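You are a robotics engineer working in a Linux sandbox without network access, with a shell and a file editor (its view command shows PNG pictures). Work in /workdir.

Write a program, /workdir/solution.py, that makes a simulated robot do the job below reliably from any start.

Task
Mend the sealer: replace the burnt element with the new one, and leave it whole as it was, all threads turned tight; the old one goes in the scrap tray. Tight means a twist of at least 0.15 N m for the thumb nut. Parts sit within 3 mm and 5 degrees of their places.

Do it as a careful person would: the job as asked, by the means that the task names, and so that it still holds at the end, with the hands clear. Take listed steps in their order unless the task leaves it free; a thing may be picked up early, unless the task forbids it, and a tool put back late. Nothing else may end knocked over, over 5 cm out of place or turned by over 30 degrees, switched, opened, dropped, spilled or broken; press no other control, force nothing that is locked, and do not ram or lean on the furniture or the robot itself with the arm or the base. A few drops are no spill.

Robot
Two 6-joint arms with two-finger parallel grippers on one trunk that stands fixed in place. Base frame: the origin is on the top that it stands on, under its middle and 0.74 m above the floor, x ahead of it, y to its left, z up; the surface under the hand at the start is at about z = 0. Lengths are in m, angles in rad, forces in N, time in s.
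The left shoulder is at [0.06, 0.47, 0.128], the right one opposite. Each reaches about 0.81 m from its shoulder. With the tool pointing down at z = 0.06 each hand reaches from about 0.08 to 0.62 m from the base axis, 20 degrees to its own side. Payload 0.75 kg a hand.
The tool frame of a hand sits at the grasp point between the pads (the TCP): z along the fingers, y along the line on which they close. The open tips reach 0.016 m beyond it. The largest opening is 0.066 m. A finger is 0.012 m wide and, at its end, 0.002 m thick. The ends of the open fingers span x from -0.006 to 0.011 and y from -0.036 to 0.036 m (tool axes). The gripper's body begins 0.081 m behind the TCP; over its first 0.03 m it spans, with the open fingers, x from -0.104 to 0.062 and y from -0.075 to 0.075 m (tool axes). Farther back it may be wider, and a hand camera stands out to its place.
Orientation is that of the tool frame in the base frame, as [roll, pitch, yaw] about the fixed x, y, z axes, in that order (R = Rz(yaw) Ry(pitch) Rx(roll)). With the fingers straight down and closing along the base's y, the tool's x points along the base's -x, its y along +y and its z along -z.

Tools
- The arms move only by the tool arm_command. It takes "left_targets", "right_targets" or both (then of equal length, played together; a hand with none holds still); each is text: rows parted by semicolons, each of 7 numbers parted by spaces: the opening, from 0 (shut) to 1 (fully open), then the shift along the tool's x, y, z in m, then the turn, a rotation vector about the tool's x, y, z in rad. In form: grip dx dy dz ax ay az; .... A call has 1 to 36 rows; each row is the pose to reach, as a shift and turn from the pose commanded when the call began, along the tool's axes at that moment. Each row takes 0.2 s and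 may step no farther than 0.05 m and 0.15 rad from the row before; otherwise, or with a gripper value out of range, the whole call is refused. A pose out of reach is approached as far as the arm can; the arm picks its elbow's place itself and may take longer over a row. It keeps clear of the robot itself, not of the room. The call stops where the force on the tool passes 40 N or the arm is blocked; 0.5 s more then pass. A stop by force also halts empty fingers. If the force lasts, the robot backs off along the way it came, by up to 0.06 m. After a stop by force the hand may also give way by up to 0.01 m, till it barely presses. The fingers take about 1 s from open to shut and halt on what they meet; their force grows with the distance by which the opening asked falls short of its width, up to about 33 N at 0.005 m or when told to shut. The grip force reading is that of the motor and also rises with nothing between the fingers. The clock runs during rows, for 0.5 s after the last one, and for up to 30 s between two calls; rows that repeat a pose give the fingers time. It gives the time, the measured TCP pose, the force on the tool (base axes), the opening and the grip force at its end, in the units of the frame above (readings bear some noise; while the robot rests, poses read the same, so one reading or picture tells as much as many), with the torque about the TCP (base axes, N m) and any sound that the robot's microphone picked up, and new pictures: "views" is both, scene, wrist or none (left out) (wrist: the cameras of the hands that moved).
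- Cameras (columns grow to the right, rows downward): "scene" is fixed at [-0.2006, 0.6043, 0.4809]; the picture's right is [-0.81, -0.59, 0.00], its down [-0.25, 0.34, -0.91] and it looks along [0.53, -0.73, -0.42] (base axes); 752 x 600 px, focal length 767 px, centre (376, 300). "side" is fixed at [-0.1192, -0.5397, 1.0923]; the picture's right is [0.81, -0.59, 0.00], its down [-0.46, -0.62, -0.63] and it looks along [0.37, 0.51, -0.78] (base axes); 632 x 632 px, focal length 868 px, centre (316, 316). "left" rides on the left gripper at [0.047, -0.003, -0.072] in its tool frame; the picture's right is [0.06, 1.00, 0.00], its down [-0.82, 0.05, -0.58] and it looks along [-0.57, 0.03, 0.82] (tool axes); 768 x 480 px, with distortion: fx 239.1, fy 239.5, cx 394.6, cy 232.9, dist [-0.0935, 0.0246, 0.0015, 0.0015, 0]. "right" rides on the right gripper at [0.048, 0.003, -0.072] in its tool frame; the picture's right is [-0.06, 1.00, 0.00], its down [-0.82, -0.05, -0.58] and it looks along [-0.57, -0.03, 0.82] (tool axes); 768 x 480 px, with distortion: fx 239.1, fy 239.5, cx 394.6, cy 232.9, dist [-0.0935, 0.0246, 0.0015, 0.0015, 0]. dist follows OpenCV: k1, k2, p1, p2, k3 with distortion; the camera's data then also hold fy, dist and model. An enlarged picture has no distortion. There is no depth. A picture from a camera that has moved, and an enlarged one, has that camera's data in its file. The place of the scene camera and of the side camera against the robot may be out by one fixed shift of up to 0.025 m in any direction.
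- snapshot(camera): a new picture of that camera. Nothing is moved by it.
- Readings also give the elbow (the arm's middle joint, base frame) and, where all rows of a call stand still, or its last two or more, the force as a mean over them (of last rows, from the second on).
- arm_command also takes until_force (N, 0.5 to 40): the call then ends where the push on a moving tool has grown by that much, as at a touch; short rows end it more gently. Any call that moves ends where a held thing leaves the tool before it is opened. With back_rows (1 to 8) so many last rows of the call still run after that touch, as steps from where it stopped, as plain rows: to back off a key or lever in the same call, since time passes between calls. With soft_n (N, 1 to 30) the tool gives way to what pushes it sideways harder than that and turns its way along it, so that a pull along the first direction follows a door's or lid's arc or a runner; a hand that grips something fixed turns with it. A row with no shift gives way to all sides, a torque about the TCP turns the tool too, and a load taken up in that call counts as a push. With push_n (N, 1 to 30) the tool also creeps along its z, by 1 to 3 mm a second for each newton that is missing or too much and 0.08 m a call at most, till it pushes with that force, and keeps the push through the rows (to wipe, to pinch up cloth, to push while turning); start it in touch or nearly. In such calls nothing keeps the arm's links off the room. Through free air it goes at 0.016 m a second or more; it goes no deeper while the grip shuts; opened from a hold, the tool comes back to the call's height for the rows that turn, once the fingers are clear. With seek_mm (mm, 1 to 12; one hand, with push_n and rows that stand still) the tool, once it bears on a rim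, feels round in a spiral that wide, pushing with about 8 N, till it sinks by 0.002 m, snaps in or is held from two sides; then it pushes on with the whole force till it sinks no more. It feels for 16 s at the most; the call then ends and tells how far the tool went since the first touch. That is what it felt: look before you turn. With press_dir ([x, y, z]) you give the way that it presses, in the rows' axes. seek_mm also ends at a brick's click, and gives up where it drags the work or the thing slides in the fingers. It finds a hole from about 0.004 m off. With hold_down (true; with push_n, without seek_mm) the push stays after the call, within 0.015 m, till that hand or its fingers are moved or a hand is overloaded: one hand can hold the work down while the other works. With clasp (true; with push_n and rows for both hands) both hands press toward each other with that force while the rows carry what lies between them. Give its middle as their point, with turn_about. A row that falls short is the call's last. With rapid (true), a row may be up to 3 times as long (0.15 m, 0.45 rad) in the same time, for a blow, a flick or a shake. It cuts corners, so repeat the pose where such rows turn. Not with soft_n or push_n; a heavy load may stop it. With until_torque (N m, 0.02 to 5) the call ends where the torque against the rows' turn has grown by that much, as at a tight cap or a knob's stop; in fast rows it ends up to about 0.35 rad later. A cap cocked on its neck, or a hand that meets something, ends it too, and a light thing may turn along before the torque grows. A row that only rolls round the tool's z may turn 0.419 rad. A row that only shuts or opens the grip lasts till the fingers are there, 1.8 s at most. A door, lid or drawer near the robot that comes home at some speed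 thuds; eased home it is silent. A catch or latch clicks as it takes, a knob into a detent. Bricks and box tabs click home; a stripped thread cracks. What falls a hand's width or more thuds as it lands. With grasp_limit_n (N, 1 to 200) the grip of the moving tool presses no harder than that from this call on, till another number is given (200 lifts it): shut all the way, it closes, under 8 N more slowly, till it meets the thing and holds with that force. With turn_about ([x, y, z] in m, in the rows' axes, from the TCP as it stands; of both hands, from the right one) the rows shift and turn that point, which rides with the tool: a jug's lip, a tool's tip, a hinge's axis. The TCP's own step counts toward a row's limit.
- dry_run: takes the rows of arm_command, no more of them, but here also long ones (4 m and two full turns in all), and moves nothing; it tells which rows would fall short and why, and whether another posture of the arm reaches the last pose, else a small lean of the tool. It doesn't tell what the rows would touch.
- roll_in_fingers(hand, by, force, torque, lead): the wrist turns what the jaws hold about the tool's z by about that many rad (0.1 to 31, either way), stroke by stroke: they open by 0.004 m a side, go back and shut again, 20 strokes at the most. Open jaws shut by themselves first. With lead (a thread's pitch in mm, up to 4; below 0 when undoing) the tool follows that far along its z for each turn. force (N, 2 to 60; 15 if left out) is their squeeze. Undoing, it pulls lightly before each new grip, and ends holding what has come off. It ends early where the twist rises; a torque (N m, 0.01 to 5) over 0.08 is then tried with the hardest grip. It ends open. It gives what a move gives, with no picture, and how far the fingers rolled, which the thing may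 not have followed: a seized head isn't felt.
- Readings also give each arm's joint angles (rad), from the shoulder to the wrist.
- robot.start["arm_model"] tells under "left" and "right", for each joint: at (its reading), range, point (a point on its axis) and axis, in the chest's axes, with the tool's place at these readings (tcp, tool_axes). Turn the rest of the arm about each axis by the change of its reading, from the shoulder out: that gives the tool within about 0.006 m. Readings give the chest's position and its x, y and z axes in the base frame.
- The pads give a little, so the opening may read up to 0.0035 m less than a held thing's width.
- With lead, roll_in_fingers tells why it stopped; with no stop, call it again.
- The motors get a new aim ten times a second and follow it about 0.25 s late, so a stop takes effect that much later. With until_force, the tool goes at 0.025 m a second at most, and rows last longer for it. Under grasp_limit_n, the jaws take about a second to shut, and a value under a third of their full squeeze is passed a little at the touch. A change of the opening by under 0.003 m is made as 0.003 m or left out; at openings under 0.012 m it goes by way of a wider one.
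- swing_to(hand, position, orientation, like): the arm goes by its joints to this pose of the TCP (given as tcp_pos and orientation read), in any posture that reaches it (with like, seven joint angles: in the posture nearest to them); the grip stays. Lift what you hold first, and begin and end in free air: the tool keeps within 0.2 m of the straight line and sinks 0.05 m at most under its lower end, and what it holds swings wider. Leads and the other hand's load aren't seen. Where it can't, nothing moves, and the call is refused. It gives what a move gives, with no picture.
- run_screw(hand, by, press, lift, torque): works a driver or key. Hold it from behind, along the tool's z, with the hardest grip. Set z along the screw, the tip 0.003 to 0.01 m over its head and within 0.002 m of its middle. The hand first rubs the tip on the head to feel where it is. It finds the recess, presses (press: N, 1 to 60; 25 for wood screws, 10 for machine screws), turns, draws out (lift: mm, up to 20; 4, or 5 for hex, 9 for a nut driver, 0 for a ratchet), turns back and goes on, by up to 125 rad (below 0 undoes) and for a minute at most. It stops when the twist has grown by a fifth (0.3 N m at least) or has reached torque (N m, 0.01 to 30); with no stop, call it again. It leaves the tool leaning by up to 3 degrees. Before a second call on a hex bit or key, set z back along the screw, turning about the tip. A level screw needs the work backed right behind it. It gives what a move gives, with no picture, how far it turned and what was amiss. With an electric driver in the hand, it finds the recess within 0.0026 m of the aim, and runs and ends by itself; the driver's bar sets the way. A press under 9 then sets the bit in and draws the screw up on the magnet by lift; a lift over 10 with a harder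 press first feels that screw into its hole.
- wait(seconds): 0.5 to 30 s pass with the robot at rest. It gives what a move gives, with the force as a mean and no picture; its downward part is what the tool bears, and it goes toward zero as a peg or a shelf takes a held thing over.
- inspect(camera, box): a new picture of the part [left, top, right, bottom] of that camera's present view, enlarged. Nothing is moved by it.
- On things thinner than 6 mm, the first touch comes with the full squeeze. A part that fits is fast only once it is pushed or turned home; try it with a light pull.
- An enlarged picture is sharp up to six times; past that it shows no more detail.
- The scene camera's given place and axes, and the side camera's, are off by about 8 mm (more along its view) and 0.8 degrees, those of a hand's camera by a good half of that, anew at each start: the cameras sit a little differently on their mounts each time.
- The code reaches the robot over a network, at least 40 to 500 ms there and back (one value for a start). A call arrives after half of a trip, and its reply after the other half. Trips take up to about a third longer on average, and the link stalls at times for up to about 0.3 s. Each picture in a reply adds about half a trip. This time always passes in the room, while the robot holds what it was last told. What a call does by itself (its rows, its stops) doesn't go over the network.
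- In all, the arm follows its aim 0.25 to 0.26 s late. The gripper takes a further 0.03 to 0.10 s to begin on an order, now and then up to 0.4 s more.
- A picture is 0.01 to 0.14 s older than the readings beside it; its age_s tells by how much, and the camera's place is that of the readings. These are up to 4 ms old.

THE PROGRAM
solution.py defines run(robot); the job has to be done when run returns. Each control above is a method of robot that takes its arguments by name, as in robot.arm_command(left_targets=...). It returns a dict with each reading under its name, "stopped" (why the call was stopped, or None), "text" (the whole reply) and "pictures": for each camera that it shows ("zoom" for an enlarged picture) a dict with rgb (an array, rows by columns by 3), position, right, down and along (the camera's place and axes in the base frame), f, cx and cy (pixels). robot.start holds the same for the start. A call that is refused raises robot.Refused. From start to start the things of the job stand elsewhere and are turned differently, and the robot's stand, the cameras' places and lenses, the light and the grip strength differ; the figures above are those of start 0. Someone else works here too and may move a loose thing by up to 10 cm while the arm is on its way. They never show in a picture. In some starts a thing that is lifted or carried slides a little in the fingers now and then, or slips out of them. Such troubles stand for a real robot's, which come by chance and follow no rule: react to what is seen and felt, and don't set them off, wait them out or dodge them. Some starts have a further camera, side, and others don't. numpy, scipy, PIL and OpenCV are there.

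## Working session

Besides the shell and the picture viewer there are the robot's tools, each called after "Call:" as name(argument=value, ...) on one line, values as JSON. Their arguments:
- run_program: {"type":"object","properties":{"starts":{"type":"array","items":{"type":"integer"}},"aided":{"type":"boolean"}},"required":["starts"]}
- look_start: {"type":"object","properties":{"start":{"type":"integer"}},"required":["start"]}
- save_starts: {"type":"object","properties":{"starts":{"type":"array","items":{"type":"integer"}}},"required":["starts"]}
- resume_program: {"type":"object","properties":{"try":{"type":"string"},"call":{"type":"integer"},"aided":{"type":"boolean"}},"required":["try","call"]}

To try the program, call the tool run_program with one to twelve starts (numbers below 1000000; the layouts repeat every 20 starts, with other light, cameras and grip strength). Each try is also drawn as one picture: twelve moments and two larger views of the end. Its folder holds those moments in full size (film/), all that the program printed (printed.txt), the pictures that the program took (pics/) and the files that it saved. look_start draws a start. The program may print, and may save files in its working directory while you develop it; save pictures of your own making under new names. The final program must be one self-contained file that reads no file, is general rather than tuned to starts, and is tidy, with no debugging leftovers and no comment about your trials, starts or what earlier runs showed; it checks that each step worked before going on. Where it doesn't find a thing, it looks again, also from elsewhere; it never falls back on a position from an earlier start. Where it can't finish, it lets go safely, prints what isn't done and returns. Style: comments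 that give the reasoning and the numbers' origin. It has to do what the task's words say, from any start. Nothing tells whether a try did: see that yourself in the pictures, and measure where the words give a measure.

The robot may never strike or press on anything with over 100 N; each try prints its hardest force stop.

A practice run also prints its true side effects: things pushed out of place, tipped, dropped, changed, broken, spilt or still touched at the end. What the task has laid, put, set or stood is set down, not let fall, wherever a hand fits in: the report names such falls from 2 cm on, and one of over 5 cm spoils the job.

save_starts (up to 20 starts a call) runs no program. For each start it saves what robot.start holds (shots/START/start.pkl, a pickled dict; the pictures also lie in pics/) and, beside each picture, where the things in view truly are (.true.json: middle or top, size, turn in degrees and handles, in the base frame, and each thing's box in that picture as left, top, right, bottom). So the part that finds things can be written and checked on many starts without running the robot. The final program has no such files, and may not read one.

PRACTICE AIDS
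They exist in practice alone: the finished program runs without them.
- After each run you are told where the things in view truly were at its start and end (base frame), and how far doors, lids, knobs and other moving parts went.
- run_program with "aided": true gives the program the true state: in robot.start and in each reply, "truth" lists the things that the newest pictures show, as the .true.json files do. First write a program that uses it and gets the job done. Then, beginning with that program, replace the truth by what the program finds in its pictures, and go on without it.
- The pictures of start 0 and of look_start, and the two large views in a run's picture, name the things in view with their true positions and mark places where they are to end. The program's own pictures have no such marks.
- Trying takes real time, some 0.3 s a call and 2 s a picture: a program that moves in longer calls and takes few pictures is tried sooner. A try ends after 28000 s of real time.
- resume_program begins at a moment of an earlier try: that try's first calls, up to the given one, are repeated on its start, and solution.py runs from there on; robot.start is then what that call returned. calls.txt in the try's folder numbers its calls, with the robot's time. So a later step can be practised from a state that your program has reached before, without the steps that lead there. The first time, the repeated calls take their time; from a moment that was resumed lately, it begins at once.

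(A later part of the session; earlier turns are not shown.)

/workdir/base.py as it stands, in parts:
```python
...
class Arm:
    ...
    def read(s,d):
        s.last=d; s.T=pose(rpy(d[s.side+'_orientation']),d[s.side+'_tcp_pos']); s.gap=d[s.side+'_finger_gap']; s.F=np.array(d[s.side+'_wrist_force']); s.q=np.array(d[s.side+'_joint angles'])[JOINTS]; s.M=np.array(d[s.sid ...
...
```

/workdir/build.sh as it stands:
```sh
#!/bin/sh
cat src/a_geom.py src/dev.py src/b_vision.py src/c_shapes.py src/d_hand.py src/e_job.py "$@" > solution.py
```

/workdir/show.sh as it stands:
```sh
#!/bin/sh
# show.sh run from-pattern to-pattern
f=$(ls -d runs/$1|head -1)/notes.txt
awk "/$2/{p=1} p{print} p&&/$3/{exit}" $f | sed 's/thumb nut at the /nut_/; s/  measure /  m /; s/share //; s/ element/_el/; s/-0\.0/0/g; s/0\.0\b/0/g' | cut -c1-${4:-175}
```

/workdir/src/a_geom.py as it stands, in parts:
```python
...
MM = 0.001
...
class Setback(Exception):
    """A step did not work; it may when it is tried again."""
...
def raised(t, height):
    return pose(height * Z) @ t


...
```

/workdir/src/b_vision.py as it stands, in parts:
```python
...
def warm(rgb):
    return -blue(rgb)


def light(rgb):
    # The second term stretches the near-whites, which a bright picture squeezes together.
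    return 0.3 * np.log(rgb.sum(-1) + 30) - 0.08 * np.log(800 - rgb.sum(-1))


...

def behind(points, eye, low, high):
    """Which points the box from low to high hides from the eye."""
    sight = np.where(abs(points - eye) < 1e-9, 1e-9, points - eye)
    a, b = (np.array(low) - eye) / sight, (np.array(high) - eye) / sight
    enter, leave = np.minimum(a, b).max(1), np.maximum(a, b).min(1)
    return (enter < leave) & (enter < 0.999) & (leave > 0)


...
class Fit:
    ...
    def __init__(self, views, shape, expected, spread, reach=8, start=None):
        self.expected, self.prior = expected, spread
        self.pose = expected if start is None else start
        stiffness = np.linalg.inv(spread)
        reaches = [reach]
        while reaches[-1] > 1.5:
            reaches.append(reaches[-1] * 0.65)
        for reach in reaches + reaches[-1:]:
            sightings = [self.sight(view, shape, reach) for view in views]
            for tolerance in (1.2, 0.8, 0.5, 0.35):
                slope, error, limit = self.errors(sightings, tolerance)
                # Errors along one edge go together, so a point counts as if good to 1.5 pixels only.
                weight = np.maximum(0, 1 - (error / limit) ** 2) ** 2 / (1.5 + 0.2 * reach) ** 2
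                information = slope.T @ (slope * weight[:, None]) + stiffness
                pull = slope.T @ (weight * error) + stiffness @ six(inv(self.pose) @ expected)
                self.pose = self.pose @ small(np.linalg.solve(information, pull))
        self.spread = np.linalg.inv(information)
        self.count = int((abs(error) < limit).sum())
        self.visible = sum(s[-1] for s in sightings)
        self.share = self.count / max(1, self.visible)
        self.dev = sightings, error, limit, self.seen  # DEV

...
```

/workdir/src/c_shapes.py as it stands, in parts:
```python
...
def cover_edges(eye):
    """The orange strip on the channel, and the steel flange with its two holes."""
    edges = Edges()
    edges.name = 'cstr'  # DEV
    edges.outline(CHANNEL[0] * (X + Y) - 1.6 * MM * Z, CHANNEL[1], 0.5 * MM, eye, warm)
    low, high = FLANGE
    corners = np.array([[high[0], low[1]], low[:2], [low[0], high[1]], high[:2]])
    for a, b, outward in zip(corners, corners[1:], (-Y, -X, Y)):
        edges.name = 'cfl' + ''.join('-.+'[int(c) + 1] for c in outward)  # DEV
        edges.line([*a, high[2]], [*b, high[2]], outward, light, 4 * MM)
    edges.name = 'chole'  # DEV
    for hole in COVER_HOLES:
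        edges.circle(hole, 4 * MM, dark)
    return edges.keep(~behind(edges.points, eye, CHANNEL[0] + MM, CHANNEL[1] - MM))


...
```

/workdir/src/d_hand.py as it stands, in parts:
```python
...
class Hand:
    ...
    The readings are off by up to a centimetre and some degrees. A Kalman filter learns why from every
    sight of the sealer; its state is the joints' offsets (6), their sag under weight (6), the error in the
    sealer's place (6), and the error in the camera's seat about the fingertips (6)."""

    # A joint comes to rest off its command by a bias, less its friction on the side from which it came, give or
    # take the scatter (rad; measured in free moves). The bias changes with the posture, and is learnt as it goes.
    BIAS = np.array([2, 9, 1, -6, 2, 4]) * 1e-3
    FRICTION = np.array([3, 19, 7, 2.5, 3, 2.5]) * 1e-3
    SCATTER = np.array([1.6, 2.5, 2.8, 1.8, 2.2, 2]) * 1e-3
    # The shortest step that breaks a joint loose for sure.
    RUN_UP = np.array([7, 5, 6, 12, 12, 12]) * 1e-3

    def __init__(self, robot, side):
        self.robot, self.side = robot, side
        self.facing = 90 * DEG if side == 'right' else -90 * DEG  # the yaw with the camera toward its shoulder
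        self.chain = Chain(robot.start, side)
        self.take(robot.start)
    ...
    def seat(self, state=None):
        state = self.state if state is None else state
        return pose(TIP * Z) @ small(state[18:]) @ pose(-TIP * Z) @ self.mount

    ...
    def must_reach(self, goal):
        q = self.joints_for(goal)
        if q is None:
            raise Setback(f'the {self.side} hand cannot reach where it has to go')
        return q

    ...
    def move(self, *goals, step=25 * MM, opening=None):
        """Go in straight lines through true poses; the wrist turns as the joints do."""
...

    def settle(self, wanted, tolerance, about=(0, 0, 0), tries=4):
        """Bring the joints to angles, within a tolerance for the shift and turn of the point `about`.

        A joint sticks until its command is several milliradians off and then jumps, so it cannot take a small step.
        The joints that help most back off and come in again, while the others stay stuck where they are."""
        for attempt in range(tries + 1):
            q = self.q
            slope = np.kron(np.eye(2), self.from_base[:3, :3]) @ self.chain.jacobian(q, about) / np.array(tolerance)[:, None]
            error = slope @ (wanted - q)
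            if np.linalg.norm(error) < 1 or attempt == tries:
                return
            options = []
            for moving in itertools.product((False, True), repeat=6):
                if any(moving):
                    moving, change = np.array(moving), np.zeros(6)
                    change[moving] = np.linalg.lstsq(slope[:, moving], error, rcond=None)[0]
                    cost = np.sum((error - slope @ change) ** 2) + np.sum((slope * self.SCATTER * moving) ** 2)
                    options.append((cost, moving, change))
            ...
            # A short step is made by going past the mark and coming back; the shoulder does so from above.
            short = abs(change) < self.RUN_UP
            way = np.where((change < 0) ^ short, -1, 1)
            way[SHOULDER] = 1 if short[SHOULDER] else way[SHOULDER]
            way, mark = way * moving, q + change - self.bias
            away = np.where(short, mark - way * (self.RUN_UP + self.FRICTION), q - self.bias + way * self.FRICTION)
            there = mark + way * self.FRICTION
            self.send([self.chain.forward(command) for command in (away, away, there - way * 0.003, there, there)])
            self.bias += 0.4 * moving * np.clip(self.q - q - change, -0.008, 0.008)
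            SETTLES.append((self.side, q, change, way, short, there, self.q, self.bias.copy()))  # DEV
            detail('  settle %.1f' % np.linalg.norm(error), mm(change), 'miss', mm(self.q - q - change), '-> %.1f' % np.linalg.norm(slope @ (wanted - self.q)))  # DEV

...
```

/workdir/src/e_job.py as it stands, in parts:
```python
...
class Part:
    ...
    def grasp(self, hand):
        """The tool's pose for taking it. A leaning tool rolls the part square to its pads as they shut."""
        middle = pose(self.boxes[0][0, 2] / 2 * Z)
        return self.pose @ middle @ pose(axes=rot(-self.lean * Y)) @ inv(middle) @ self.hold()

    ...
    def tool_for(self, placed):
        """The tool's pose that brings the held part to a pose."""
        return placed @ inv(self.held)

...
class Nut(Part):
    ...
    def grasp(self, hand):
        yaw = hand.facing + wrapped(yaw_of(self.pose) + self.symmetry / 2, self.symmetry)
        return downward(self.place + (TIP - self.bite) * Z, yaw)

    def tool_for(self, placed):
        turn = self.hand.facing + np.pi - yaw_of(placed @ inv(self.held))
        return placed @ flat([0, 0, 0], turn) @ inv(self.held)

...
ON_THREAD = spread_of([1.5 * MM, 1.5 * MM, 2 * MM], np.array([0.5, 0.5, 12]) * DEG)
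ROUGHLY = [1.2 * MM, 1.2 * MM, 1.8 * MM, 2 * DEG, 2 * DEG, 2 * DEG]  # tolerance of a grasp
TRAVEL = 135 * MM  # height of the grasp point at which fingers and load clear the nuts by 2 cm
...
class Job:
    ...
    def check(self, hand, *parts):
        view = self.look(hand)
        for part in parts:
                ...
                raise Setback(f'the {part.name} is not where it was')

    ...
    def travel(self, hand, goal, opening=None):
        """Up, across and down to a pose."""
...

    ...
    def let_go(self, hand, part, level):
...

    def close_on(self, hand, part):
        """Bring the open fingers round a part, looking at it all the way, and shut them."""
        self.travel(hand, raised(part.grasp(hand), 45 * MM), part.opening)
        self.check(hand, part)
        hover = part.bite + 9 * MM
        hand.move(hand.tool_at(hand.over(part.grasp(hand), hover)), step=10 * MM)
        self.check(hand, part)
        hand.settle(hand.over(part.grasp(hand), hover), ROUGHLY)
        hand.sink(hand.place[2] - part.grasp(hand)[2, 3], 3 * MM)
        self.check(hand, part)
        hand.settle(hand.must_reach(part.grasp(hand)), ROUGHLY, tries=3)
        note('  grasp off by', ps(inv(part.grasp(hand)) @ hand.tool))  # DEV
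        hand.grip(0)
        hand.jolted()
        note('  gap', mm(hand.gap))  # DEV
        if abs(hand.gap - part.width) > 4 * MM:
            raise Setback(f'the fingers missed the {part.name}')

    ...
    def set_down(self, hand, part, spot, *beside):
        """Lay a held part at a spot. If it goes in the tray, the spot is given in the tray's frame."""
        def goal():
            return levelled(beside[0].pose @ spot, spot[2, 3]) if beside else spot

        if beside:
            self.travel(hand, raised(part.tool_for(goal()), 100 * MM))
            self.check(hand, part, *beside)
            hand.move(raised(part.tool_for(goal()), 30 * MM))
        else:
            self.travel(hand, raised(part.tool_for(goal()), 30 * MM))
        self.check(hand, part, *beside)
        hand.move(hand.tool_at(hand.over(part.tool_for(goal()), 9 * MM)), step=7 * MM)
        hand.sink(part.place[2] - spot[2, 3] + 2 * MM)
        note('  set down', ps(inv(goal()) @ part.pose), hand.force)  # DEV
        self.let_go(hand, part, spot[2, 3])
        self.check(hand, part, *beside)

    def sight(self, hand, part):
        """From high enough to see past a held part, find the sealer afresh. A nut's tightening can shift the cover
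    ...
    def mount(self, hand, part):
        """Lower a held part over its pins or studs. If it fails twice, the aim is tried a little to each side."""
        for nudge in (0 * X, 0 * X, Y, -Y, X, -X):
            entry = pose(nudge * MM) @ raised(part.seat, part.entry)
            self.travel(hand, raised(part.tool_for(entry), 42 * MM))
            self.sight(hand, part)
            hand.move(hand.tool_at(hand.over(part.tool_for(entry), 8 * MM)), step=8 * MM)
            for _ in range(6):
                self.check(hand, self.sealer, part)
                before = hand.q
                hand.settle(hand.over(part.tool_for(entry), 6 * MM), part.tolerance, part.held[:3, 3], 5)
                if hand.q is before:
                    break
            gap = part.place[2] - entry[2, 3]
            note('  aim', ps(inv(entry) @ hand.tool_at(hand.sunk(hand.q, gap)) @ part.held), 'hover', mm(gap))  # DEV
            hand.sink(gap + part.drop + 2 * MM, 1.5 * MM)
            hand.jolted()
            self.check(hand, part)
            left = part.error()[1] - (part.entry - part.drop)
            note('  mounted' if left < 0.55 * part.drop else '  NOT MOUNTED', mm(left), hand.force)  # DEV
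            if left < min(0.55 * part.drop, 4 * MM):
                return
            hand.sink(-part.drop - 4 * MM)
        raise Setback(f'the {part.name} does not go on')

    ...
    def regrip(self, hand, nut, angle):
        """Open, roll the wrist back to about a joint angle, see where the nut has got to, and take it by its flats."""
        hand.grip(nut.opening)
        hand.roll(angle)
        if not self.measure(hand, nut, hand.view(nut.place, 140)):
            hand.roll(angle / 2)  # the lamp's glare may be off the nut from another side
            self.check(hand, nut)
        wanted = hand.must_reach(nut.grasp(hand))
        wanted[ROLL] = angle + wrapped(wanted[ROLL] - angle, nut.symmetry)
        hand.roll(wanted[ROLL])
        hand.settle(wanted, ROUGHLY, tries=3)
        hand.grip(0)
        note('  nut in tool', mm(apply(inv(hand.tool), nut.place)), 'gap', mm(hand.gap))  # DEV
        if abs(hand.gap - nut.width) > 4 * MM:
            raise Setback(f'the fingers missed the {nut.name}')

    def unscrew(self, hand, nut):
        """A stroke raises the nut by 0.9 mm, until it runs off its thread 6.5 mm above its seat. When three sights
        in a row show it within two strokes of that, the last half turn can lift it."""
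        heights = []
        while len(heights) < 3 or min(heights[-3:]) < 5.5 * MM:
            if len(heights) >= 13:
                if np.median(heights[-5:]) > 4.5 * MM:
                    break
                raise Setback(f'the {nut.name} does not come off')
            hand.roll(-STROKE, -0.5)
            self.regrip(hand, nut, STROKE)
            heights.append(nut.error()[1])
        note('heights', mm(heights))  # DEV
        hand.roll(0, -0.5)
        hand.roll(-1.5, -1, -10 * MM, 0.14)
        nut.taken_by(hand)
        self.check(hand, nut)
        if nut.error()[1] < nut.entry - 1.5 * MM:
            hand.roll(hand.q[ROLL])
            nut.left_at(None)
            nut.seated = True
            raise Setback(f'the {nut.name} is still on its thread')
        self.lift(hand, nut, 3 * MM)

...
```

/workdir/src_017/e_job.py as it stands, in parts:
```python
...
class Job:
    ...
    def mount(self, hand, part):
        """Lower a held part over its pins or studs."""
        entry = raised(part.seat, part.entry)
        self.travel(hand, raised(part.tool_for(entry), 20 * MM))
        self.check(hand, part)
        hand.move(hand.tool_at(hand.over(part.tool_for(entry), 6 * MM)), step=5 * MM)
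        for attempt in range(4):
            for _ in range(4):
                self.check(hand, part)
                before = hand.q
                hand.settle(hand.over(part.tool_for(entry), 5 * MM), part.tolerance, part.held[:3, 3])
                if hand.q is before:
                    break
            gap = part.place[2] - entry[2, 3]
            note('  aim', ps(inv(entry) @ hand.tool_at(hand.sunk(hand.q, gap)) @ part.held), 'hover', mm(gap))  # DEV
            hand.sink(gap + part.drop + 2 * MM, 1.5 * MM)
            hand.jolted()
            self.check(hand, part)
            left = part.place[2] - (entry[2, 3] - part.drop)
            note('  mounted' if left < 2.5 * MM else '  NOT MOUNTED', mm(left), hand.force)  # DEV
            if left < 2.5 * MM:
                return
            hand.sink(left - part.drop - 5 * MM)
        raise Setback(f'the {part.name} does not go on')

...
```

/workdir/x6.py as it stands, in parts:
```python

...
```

View /workdir/my/m.png

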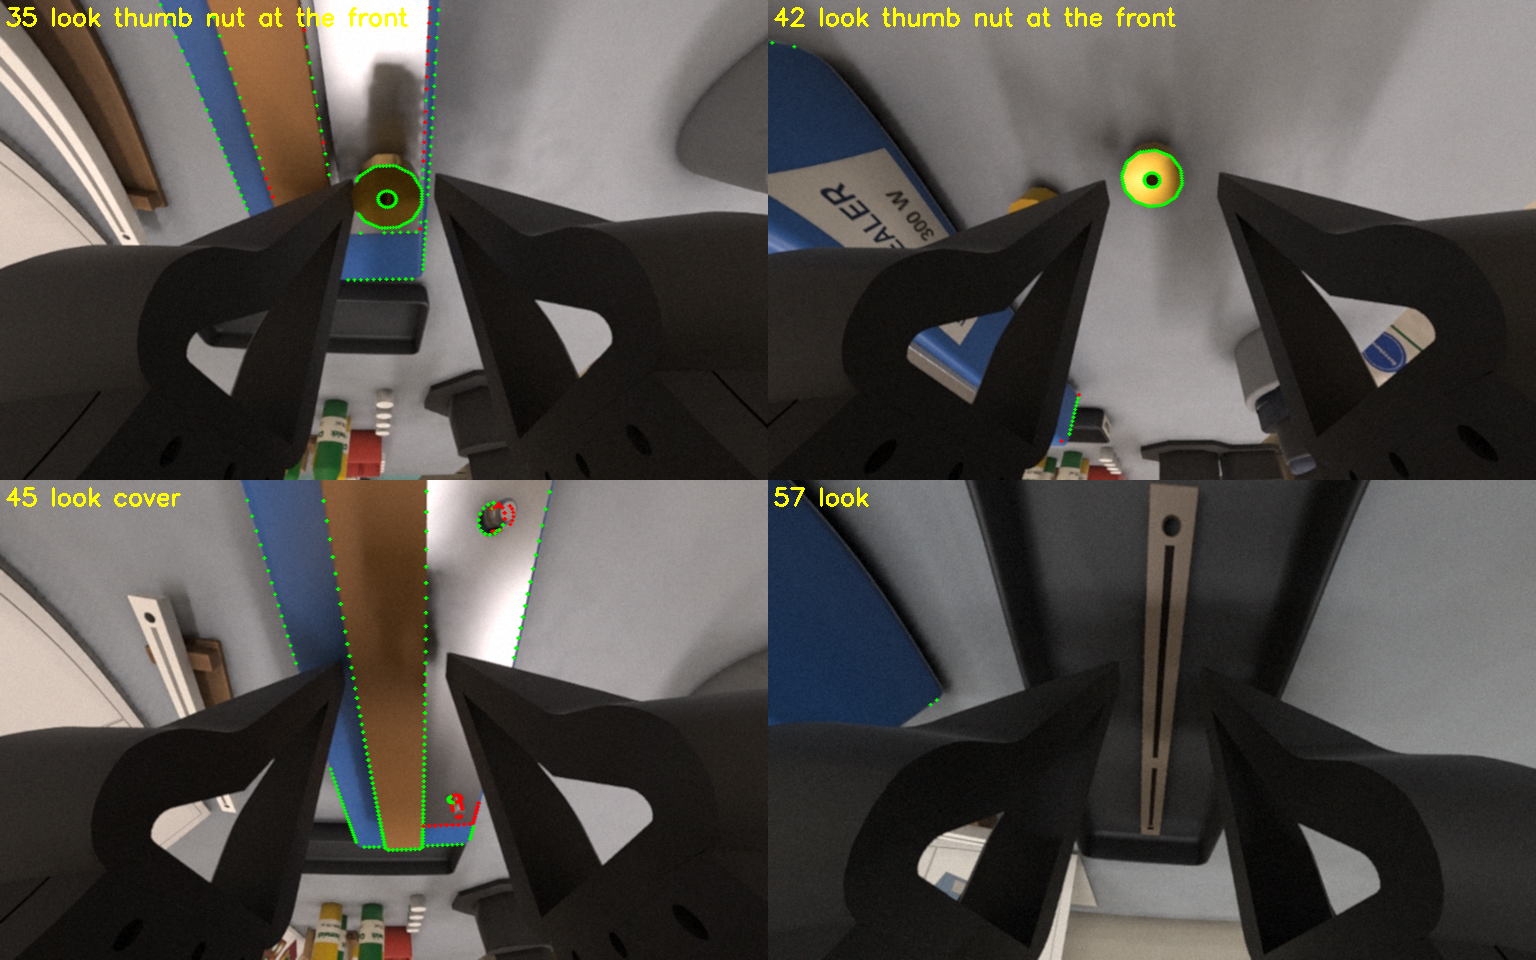

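```bash
cd /workdir; python - <<'E'
def sub(p,a,b):
    s=open(p).read(); assert s.count(a)==1,(p,a,s.count(a)); open(p,'w').write(s.replace(a,b))
sub('src/b_vision.py',"def behind(points","def steel(rgb):\n    return light(rgb) + warm(rgb)\n\n\ndef behind(points")
sub('src/b_vision.py',"self.dev = sightings, error, limit, self.seen  # DEV","self.dev = sightings, error, limit, getattr(self, 'seen', {})  # DEV")
sub('src/c_shapes.py',"outward, light, 4 * MM)","outward, steel, 4 * MM)")
sub('src/d_hand.py',"SCATTER = np.array([1.6, 2.5, 2.8, 1.8, 2.2, 2]) * 1e-3","SCATTER = np.array([2.4, 3.5, 6, 3.3, 4.3, 3.3]) * 1e-3")
sub('src/d_hand.py',"about=(0, 0, 0), tries=4):","about=(0, 0, 0), tries=12):")
sub('src/d_hand.py',"if np.linalg.norm(error) < 1 or attempt == tries:","if np.linalg.norm(error) < 1 + 0.07 * attempt or attempt == tries:")
sub('src/d_hand.py',"self.bias += 0.4 * moving","self.bias += 0.2 * moving")
sub('src/e_job.py',"hand.settle(hand.must_reach(part.grasp(hand)), ROUGHLY, tries=3)","hand.settle(hand.must_reach(part.grasp(hand)), ROUGHLY)")
sub('src/e_job.py',"hand.settle(wanted, ROUGHLY, tries=3)","hand.settle(wanted, ROUGHLY)")
sub('src/e_job.py',"ROUGHLY = [1.2 * MM, 1.2 * MM, 1.8 * MM,","ROUGHLY = [1.2 * MM, 1.2 * MM, 2.2 * MM,")
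sub('src/e_job.py',"part.held[:3, 3], 5)","part.held[:3, 3])")
sub('src/e_job.py','''        """A stroke raises the nut by 0.9 mm, until it runs off its thread 6.5 mm above its seat. When three sights
        in a row show it within two strokes of that, the last half turn can lift it."""
        heights = []
        while len(heights) < 3 or min(heights[-3:]) < 5.5 * MM:
            if len(heights) >= 13:
                if np.median(heights[-5:]) > 4.5 * MM:
                    break
                raise Setback(f'the {nut.name} does not come off')
''','''        """Two strokes raise the nut by 1.75 mm, until it runs off its thread about 6 mm above its seat.
        When they have raised it by less than half of that, a last half turn can lift it."""
        heights = []
        while len(heights) < 3 or heights[-1] - heights[-3] > 0.8 * MM or heights[-1] < 4.5 * MM:
            if len(heights) >= 13:
                raise Setback(f'the {nut.name} does not come off')
''')
sub('src/e_job.py','''        if beside:
            self.travel(hand, raised(part.tool_for(goal()), 100 * MM))
            self.check(hand, part, *beside)
            hand.move(raised(part.tool_for(goal()), 30 * MM))
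        else:
            self.travel(hand, raised(part.tool_for(goal()), 30 * MM))
        self.check(hand, part, *beside)
''','''        self.travel(hand, raised(part.tool_for(goal()), TRAVEL - 25 * MM))
        self.check(hand, part, *beside)
        hand.move(raised(part.tool_for(goal()), 30 * MM))
        self.check(hand, part)
''')
sub('src/e_job.py','''        self.let_go(hand, part, spot[2, 3])
        self.check(hand, part, *beside)
''','''        self.let_go(hand, part, spot[2, 3])
        hand.move(raised(hand.tool, 70 * MM))
        self.check(hand, *beside, part)
''')
E
sh build.sh x6.py
```

```text
(no output)
```

Call:
run_program(starts=[0,1,5,14], aided=true)

```text
start 0: the program ran to its end; ended at 627 s after 331 calls; force stops 0; side effects: none; picture: runs/023_start0/film.png
truly, at the start (base frame, m): new element middle [0.432, 0.025, 0.021], turned -100.0 degrees; element cover middle [0.278, -0.015, 0.067], turned -90.0 degrees; thumb nut middle [0.263, 0.055, 0.07], turned -90.0 degrees; thumb nut middle [0.263, -0.085, 0.07], turned -90.0 degrees; burnt element middle [0.297, -0.015, 0.069], turned -90.0 degrees; scrap top [0.327, 0.225, 0.004], turned -90.0 degrees; spare sealer arm middle [0.297, -0.3, 0.25], turned to 125.0 degrees (shut 0.0, open 125.0); spare sealer middle [0.291, -0.04, 0.056], turned -90.0 degrees; scrap tray middle [0.327, 0.225, 0.013], turned -90.0 degrees; element rest middle [0.432, 0.025, 0.008], turned -100.0 degrees; leaflet middle [0.591, -0.052, 0.133], turned -91.0 degrees; bottle cap middle [0.237, 0.455, 0.011], turned 90.0 degrees; refill bottle middle [0.327, 0.515, 0.07], turned -168.0 degrees; refill bottle middle [0.412, 0.515, 0.07], turned -121.0 degrees; bottle cap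 middle [0.237, 0.515, 0.011], turned 90.0 degrees; refill bottle middle [0.327, 0.6, 0.07], turned 98.0 degrees
truly, at the end (base frame, m): new element middle [0.432, 0.025, 0.021], turned -100.0 degrees; element cover middle [0.17, -0.016, 0.009], turned -90.0 degrees; thumb nut middle [0.133, -0.154, 0.009], turned -71.0 degrees; thumb nut middle [0.182, -0.156, 0.009], turned -109.0 degrees; burnt element middle [0.329, 0.225, 0.009], turned 0.0 degrees; scrap top [0.327, 0.225, 0.004], turned -90.0 degrees; spare sealer arm middle [0.298, -0.3, 0.25], turned to 125.0 degrees (shut 0.0, open 125.0); spare sealer middle [0.29, -0.04, 0.056], turned -90.0 degrees; bottle cap middle [0.237, 0.455, 0.011], turned 90.0 degrees; scrap tray middle [0.327, 0.225, 0.013], turned -90.0 degrees; refill bottle middle [0.327, 0.515, 0.07], turned -168.0 degrees; bottle cap middle [0.237, 0.515, 0.011], turned 90.0 degrees; bottle cap middle [0.237, 0.575, 0.011], turned 90.0 degrees; refill bottle middle [0.412, 0.515, 0.07], turned -121.0 degrees; refill bottle middle [0.327, 0.6, 0.07], turned 98.0 degrees; bottle cap middle [0.237, 0.635, 0.011], turned 90.0 degrees
truly, parts that move: spare sealer arm turns from 0 (shut) to 125 (open) degrees: 125 at the start, 125 to 125 on the way, 125 at the end
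SETBACK put the burnt element in the scrap tray : the burnt element is not where it was call 261
SETBACK put the burnt element in the scrap tray : the burnt element cannot be found call 283
SETBACK put the burnt element in the scrap tray : the burnt element cannot be found call 304
SETBACK put the burnt element in the scrap tray : the burnt element cannot be found call 325
NOT DONE put the burnt element in the scrap tray

start 1: the program ran to its end; ended at 791 s after 358 calls; force stops 0; side effects: none; picture: runs/023_start1/film.png
truly, at the start (base frame, m): new element middle [0.436, -0.189, 0.021], turned -59.0 degrees; element cover middle [0.278, -0.065, 0.067], turned -90.0 degrees; thumb nut middle [0.263, 0.005, 0.07], turned -90.0 degrees; thumb nut middle [0.263, -0.135, 0.07], turned -90.0 degrees; burnt element middle [0.297, -0.065, 0.069], turned -90.0 degrees; scrap top [0.327, 0.175, 0.004], turned -90.0 degrees; spare sealer arm middle [0.297, -0.35, 0.25], turned to 125.0 degrees (shut 0.0, open 125.0); spare sealer middle [0.291, -0.09, 0.056], turned -90.0 degrees; element rest middle [0.436, -0.189, 0.008], turned -59.0 degrees; scrap tray middle [0.327, 0.175, 0.013], turned -90.0 degrees; leaflet middle [0.621, -0.058, 0.133], turned -86.0 degrees; bottle cap middle [0.237, 0.405, 0.011], turned 90.0 degrees
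truly, at the end (base frame, m): new element middle [0.436, -0.189, 0.021], turned -59.0 degrees; element cover middle [0.172, -0.065, 0.009], turned -91.0 degrees; thumb nut middle [0.137, -0.204, 0.009], turned -112.0 degrees; thumb nut middle [0.182, -0.204, 0.009], turned -111.0 degrees; burnt element middle [0.329, 0.173, 0.009], turned 0.0 degrees; scrap top [0.327, 0.175, 0.004], turned -90.0 degrees; spare sealer arm middle [0.297, -0.35, 0.25], turned to 125.0 degrees (shut 0.0, open 125.0); spare sealer middle [0.291, -0.09, 0.056], turned -90.0 degrees; bottle cap middle [0.237, 0.405, 0.011], turned 90.0 degrees; scrap tray middle [0.327, 0.175, 0.013], turned -90.0 degrees; refill bottle middle [0.327, 0.465, 0.07], turned -168.0 degrees; bottle cap middle [0.237, 0.465, 0.011], turned 90.0 degrees; element rest middle [0.436, -0.189, 0.008], turned -59.0 degrees; refill bottle middle [0.412, 0.465, 0.07], turned -121.0 degrees; bottle cap middle [0.237, 0.525, 0.011], turned 90.0 degrees; refill bottle middle [0.327, 0.55, 0.07], turned 98.0 degrees
truly, parts that move: spare sealer arm turns from 0 (shut) to 125 (open) degrees: 125 at the start, 125 to 125 on the way, 125 at the end
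SETBACK take off the thumb nut at the hinge : the thumb nut at the hinge is not where it was call 95
SETBACK put the burnt element in the scrap tray : the burnt element is not where it was call 288
SETBACK put the burnt element in the scrap tray : the burnt element cannot be found call 310
SETBACK put the burnt element in the scrap tray : the burnt element cannot be found call 331
SETBACK put the burnt element in the scrap tray : the burnt element cannot be found call 352
NOT DONE put the burnt element in the scrap tray

start 5: the program ran to its end; ended at 636 s after 350 calls; force stops 0; side effects: none; picture: runs/023_start5/film.png
truly, at the start (base frame, m): new element middle [0.466, -0.034, 0.021], turned -93.0 degrees; element cover middle [0.278, -0.065, 0.067], turned -90.0 degrees; thumb nut middle [0.263, 0.005, 0.07], turned -90.0 degrees; thumb nut middle [0.263, -0.135, 0.07], turned -90.0 degrees; burnt element middle [0.297, -0.065, 0.069], turned -90.0 degrees; scrap top [0.327, 0.175, 0.004], turned -90.0 degrees; spare sealer arm middle [0.297, -0.35, 0.25], turned to 125.0 degrees (shut 0.0, open 125.0); scrap tray middle [0.327, 0.175, 0.013], turned -90.0 degrees; spare sealer middle [0.291, -0.09, 0.056], turned -90.0 degrees; element rest middle [0.466, -0.034, 0.008], turned -93.0 degrees; leaflet middle [0.617, -0.2, 0.133], turned -89.0 degrees; bottle cap middle [0.237, 0.405, 0.011], turned 90.0 degrees; refill bottle middle [0.327, 0.465, 0.07], turned -168.0 degrees; refill bottle middle [0.412, 0.465, 0.07], turned -121.0 degrees; bottle cap middle [0.237, 0.465, 0.011], turned 90.0 degrees
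truly, at the end (base frame, m): new element middle [0.466, -0.034, 0.021], turned -93.0 degrees; element cover middle [0.17, -0.066, 0.009], turned -90.0 degrees; thumb nut middle [0.132, -0.202, 0.009], turned 67.0 degrees; thumb nut middle [0.181, -0.204, 0.009], turned -156.0 degrees; burnt element middle [0.329, 0.174, 0.009], turned 0.0 degrees; scrap top [0.327, 0.175, 0.004], turned -90.0 degrees; spare sealer arm middle [0.297, -0.35, 0.25], turned to 125.0 degrees (shut 0.0, open 125.0); spare sealer middle [0.291, -0.09, 0.056], turned -90.0 degrees; bottle cap middle [0.237, 0.405, 0.011], turned 90.0 degrees; scrap tray middle [0.327, 0.175, 0.013], turned -90.0 degrees; refill bottle middle [0.327, 0.465, 0.07], turned -168.0 degrees; bottle cap middle [0.237, 0.465, 0.011], turned 90.0 degrees; refill bottle middle [0.412, 0.465, 0.07], turned -121.0 degrees; bottle cap middle [0.237, 0.525, 0.011], turned 90.0 degrees; refill bottle middle [0.327, 0.55, 0.07], turned 98.0 degrees; bottle cap middle [0.237, 0.585, 0.011], turned 90.0 degrees
truly, parts that move: spare sealer arm turns from 0 (shut) to 125 (open) degrees: 125 at the start, 125 to 125 on the way, 125 at the end
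SETBACK put the burnt element in the scrap tray : the burnt element is not where it was call 280
SETBACK put the burnt element in the scrap tray : the burnt element cannot be found call 302
SETBACK put the burnt element in the scrap tray : the burnt element cannot be found call 323
SETBACK put the burnt element in the scrap tray : the burnt element cannot be found call 344
NOT DONE put the burnt element in the scrap tray

start 14: the program ran to its end; ended at 550 s after 301 calls; force stops 0; side effects: none; picture: runs/023_start14/film.png
truly, at the start (base frame, m): new element middle [0.387, -0.095, 0.021], turned -96.0 degrees; element cover middle [0.278, -0.015, 0.067], turned -90.0 degrees; thumb nut middle [0.263, 0.055, 0.07], turned -90.0 degrees; thumb nut middle [0.263, -0.085, 0.07], turned -90.0 degrees; burnt element middle [0.297, -0.015, 0.069], turned -90.0 degrees; scrap top [0.327, 0.225, 0.004], turned -90.0 degrees; spare sealer arm middle [0.297, -0.297, 0.252], turned to 123.9 degrees (shut 0.0, open 125.0); spare sealer middle [0.291, -0.04, 0.056], turned -90.0 degrees; element rest middle [0.387, -0.095, 0.008], turned -96.0 degrees; scrap tray middle [0.327, 0.225, 0.013], turned -90.0 degrees; leaflet middle [0.602, -0.028, 0.133], turned -99.0 degrees; bottle cap middle [0.237, 0.455, 0.011], turned 90.0 degrees
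truly, at the end (base frame, m): new element middle [0.387, -0.095, 0.021], turned -96.0 degrees; element cover middle [0.278, -0.012, 0.067], turned -91.0 degrees; thumb nut middle [0.263, 0.075, 0.073], turned -87.0 degrees; thumb nut middle [0.182, -0.153, 0.009], turned -159.0 degrees; burnt element middle [0.297, -0.013, 0.069], turned -90.0 degrees; scrap top [0.327, 0.225, 0.004], turned -90.0 degrees; spare sealer arm middle [0.296, -0.297, 0.25], turned to 125.0 degrees (shut 0.0, open 125.0); spare sealer middle [0.29, -0.037, 0.056], turned -90.0 degrees; bottle cap middle [0.237, 0.455, 0.011], turned 90.0 degrees; scrap tray middle [0.327, 0.225, 0.013], turned -90.0 degrees; refill bottle middle [0.327, 0.515, 0.07], turned -168.0 degrees; bottle cap middle [0.237, 0.515, 0.011], turned 90.0 degrees; element rest middle [0.387, -0.095, 0.008], turned -96.0 degrees; refill bottle middle [0.412, 0.515, 0.07], turned -121.0 degrees; bottle cap middle [0.237, 0.575, 0.011], turned 90.0 degrees; refill bottle middle [0.327, 0.6, 0.07], turned 98.0 degrees
truly, parts that move: spare sealer arm turns from 0 (shut) to 125 (open) degrees: 123.9 at the start, 123.9 to 125 on the way, 125 at the end
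SETBACK take off the thumb nut at the front : the fingers missed the thumb nut at the front call 272
SETBACK take off the thumb nut at the front : the thumb nut at the front is not where it was call 281
SETBACK take off the thumb nut at the front : the thumb nut at the front is not where it was call 288
SETBACK take off the thumb nut at the front : the thumb nut at the front is not where it was call 295
NOT DONE take off the thumb nut at the front
```

```bash
cd /workdir; ./show.sh 023_start0 "put the burnt" "cannot be found" 170 | tail -22; echo; ./show.sh 023_start1 "heights" "CHECKPOINT" 170 | head -24
```

```text
look 56 l 0.99 299 moved [0.2 0.2 0.3] [18.9 329.2 185.1][0.8 -0.9] gap 65.7 
  find burnt_el [13.0] 0.26 42 [29.5 291.7 12.9][0 0 89.6] TRUE [33.0 240] top 13 yaw 90 tilt 0
  find burnt_el [70] 0.44 62 [61.7 272.6 69.9][0 0 88.7] TRUE [33.0 240] top 13 yaw 90 tilt 0
look 57 l 1.00 30 moved [-0.7 -0.5 -0.5] [38.1 139.8 149.8][13.5 13.8] gap 65.7 
  find burnt_el [13.0] 0.39 65 [191.7 62.7 12.9][0 0 -0.9] TRUE [33.0 240] top 13 yaw 90 tilt 0
  find burnt_el [70] 0.24 52 [13.1 199.3 70.5][0 0 89.5] TRUE [33.0 240] top 13 yaw 90 tilt 0
look 58 l 0.94 197 moved [-0.5 0 -0.4] [-21.4 100.1 187.2][0.3 -0.1] gap 65.7 
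  find burnt_el [13.0] 0.48 80 [148.3 40.5 13.0][0 0 -9.9] TRUE [33.0 240] top 13 yaw 90 tilt 0
  find burnt_el [70] 0.41 93 [3.7 0.1 70.1][0 0 -0.7] TRUE [33.0 240] top 13 yaw 90 tilt 0
look 59 l 1.00 81 moved [-0.3 0.2 -0.2] [29.0 100 152.3][28.7 -0.1] gap 65.7 
  find burnt_el [13.0] 0.32 72 [133.4 82.4 12.9][0.1 0 -9.8] TRUE [33.0 240] top 13 yaw 90 tilt 0
  find burnt_el [70] 0.39 88 [266.1 23.5 70.1][0 0 78.2] TRUE [33.0 240] top 13 yaw 90 tilt 0
look 60 l 0.93 134 moved [-0.1 0.7 -0.5] [-125.0 99.9 176.0][0.3 0] gap 65.7 
  find burnt_el [13.0] 0.36 68 [-160.3 -30.7 12.8][0.1 0 -0.1] TRUE [33.0 240] top 13 yaw 90 tilt 0
  find burnt_el [70] 0.29 65 [-120.5 2.9 70.1][0 0 -0.3] TRUE [33.0 240] top 13 yaw 90 tilt 0
look 61 l 1.00 83 moved [0.7 -0.7 0.9] [80.7 139.0 150.9][0 -0.7] gap 65.7 
  find burnt_el [13.0] 0.32 72 [116.7 5.3 13.1][0 0 -8.9] TRUE [33.0 240] top 13 yaw 90 tilt 0
  find burnt_el [70] 0.32 73 [115.5 127.2 69.3][0.1 0.1 -10] TRUE [33.0 240] top 13 yaw 90 tilt 0
look 62 l 0.93 93 moved [0.3 0.6 -0.7] [-158.6 38.9 147.9][0.2 0.4] gap 65.7 
  find burnt_el [13.0] 0.27 51 [-160 5.8 13.2][0 0 -0.2] TRUE [33.0 240] top 13 yaw 90 tilt 0
  find burnt_el [70] 0.33 74 [-124.2 -1.4 69.1][0.2 -0.1 -1.3] TRUE [33.0 240] top 13 yaw 90 tilt 0
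SETBACK the burnt_el cannot be found call 283

heights [1.0 1.8 2.4 3.3 3.9 4.7 5.5 5.8 5.9]
look 14 r 0.98 127 moved [-0.2 0 0.9] [-33.8 -71.6 103.7][-1.0 -0.5] gap 23.2 
  m nut_hinge 0.82 42 [-34.7 -71.2 94.4][0.3 1.5 125.3] moved [-0.8 0.4 -1.3] held [0.8 0.4 -1.3][0.1 0.5 0.3] TRUE [-35.0 -71.0] top 94 yaw 29 tilt 3
look 15 r 0.99 137 moved [0 0.2 0.3] [-33.3 -71.6 120.9][-0.5 -0.1] gap 23.2 
  MISS nut_hinge 0.61 31 [-33.5 -71.1 112.1][0.4 0.7 126.7] moved [-0.1 0.6 -0.8] held [0 0 0][0 0 0] TRUE [-34.0 -71.0] top 111 yaw 29 tilt 3
SETBACK the nut_hinge is not where it was call 95
sealer 0.82 217 [1.6 -1.2 0.2][0 -0.1 -0.1]
look 17 r 0.88 233 moved [0.3 0.2 0] [-19.9 -38.0 185.1][0.1 -0.2] gap 23.2 
look 18 r 1.00 71 moved [3.6 -4.7 -0.5] [-113.8 -145.2 138.0][0.1 0.5] gap 23.2 
  m nut_hinge 1.00 69 [-113.7 -143.4 127.3][-1.0 0.7 70.4] moved [0.1 1.7 -2.7] held [1.7 0.4 -2.7][-0.4 1.6 -4.3] TRUE [-113.0 -144.0] top 129 yaw -22 tilt 3
look 19 r 0.78 51 moved [0.3 -0.1 -0.1] [-117.3 -143.0 59.9][0.3 1.5] gap 23.2 
  m nut_hinge 1.00 68 [-117.2 -141.0 49.2][-0.1 -0.1 70.9] moved [0 0 0] held [1.7 0.4 -2.7][-0.4 1.5 -4.0] TRUE [-117.0 -141.0] top 50 yaw -21 tilt 2
  set down [1.6 0.9 -0.3][0 -0.1 71.1] [ 0.8  1.7 12.4]
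look 20 r 0.99 107 moved [0.7 -0.4 0.4] [-113.8 -140.3 120.3][0.9 3.0] gap 42.3 
  m nut_hinge 1.00 96 [-114.4 -140.2 18.1][0 0 70.1] moved [1.6 -1.0 1.0]  TRUE [-115.0 -139.0] top 18 yaw -21 tilt 0
CHECKPOINT 3 call 111
```

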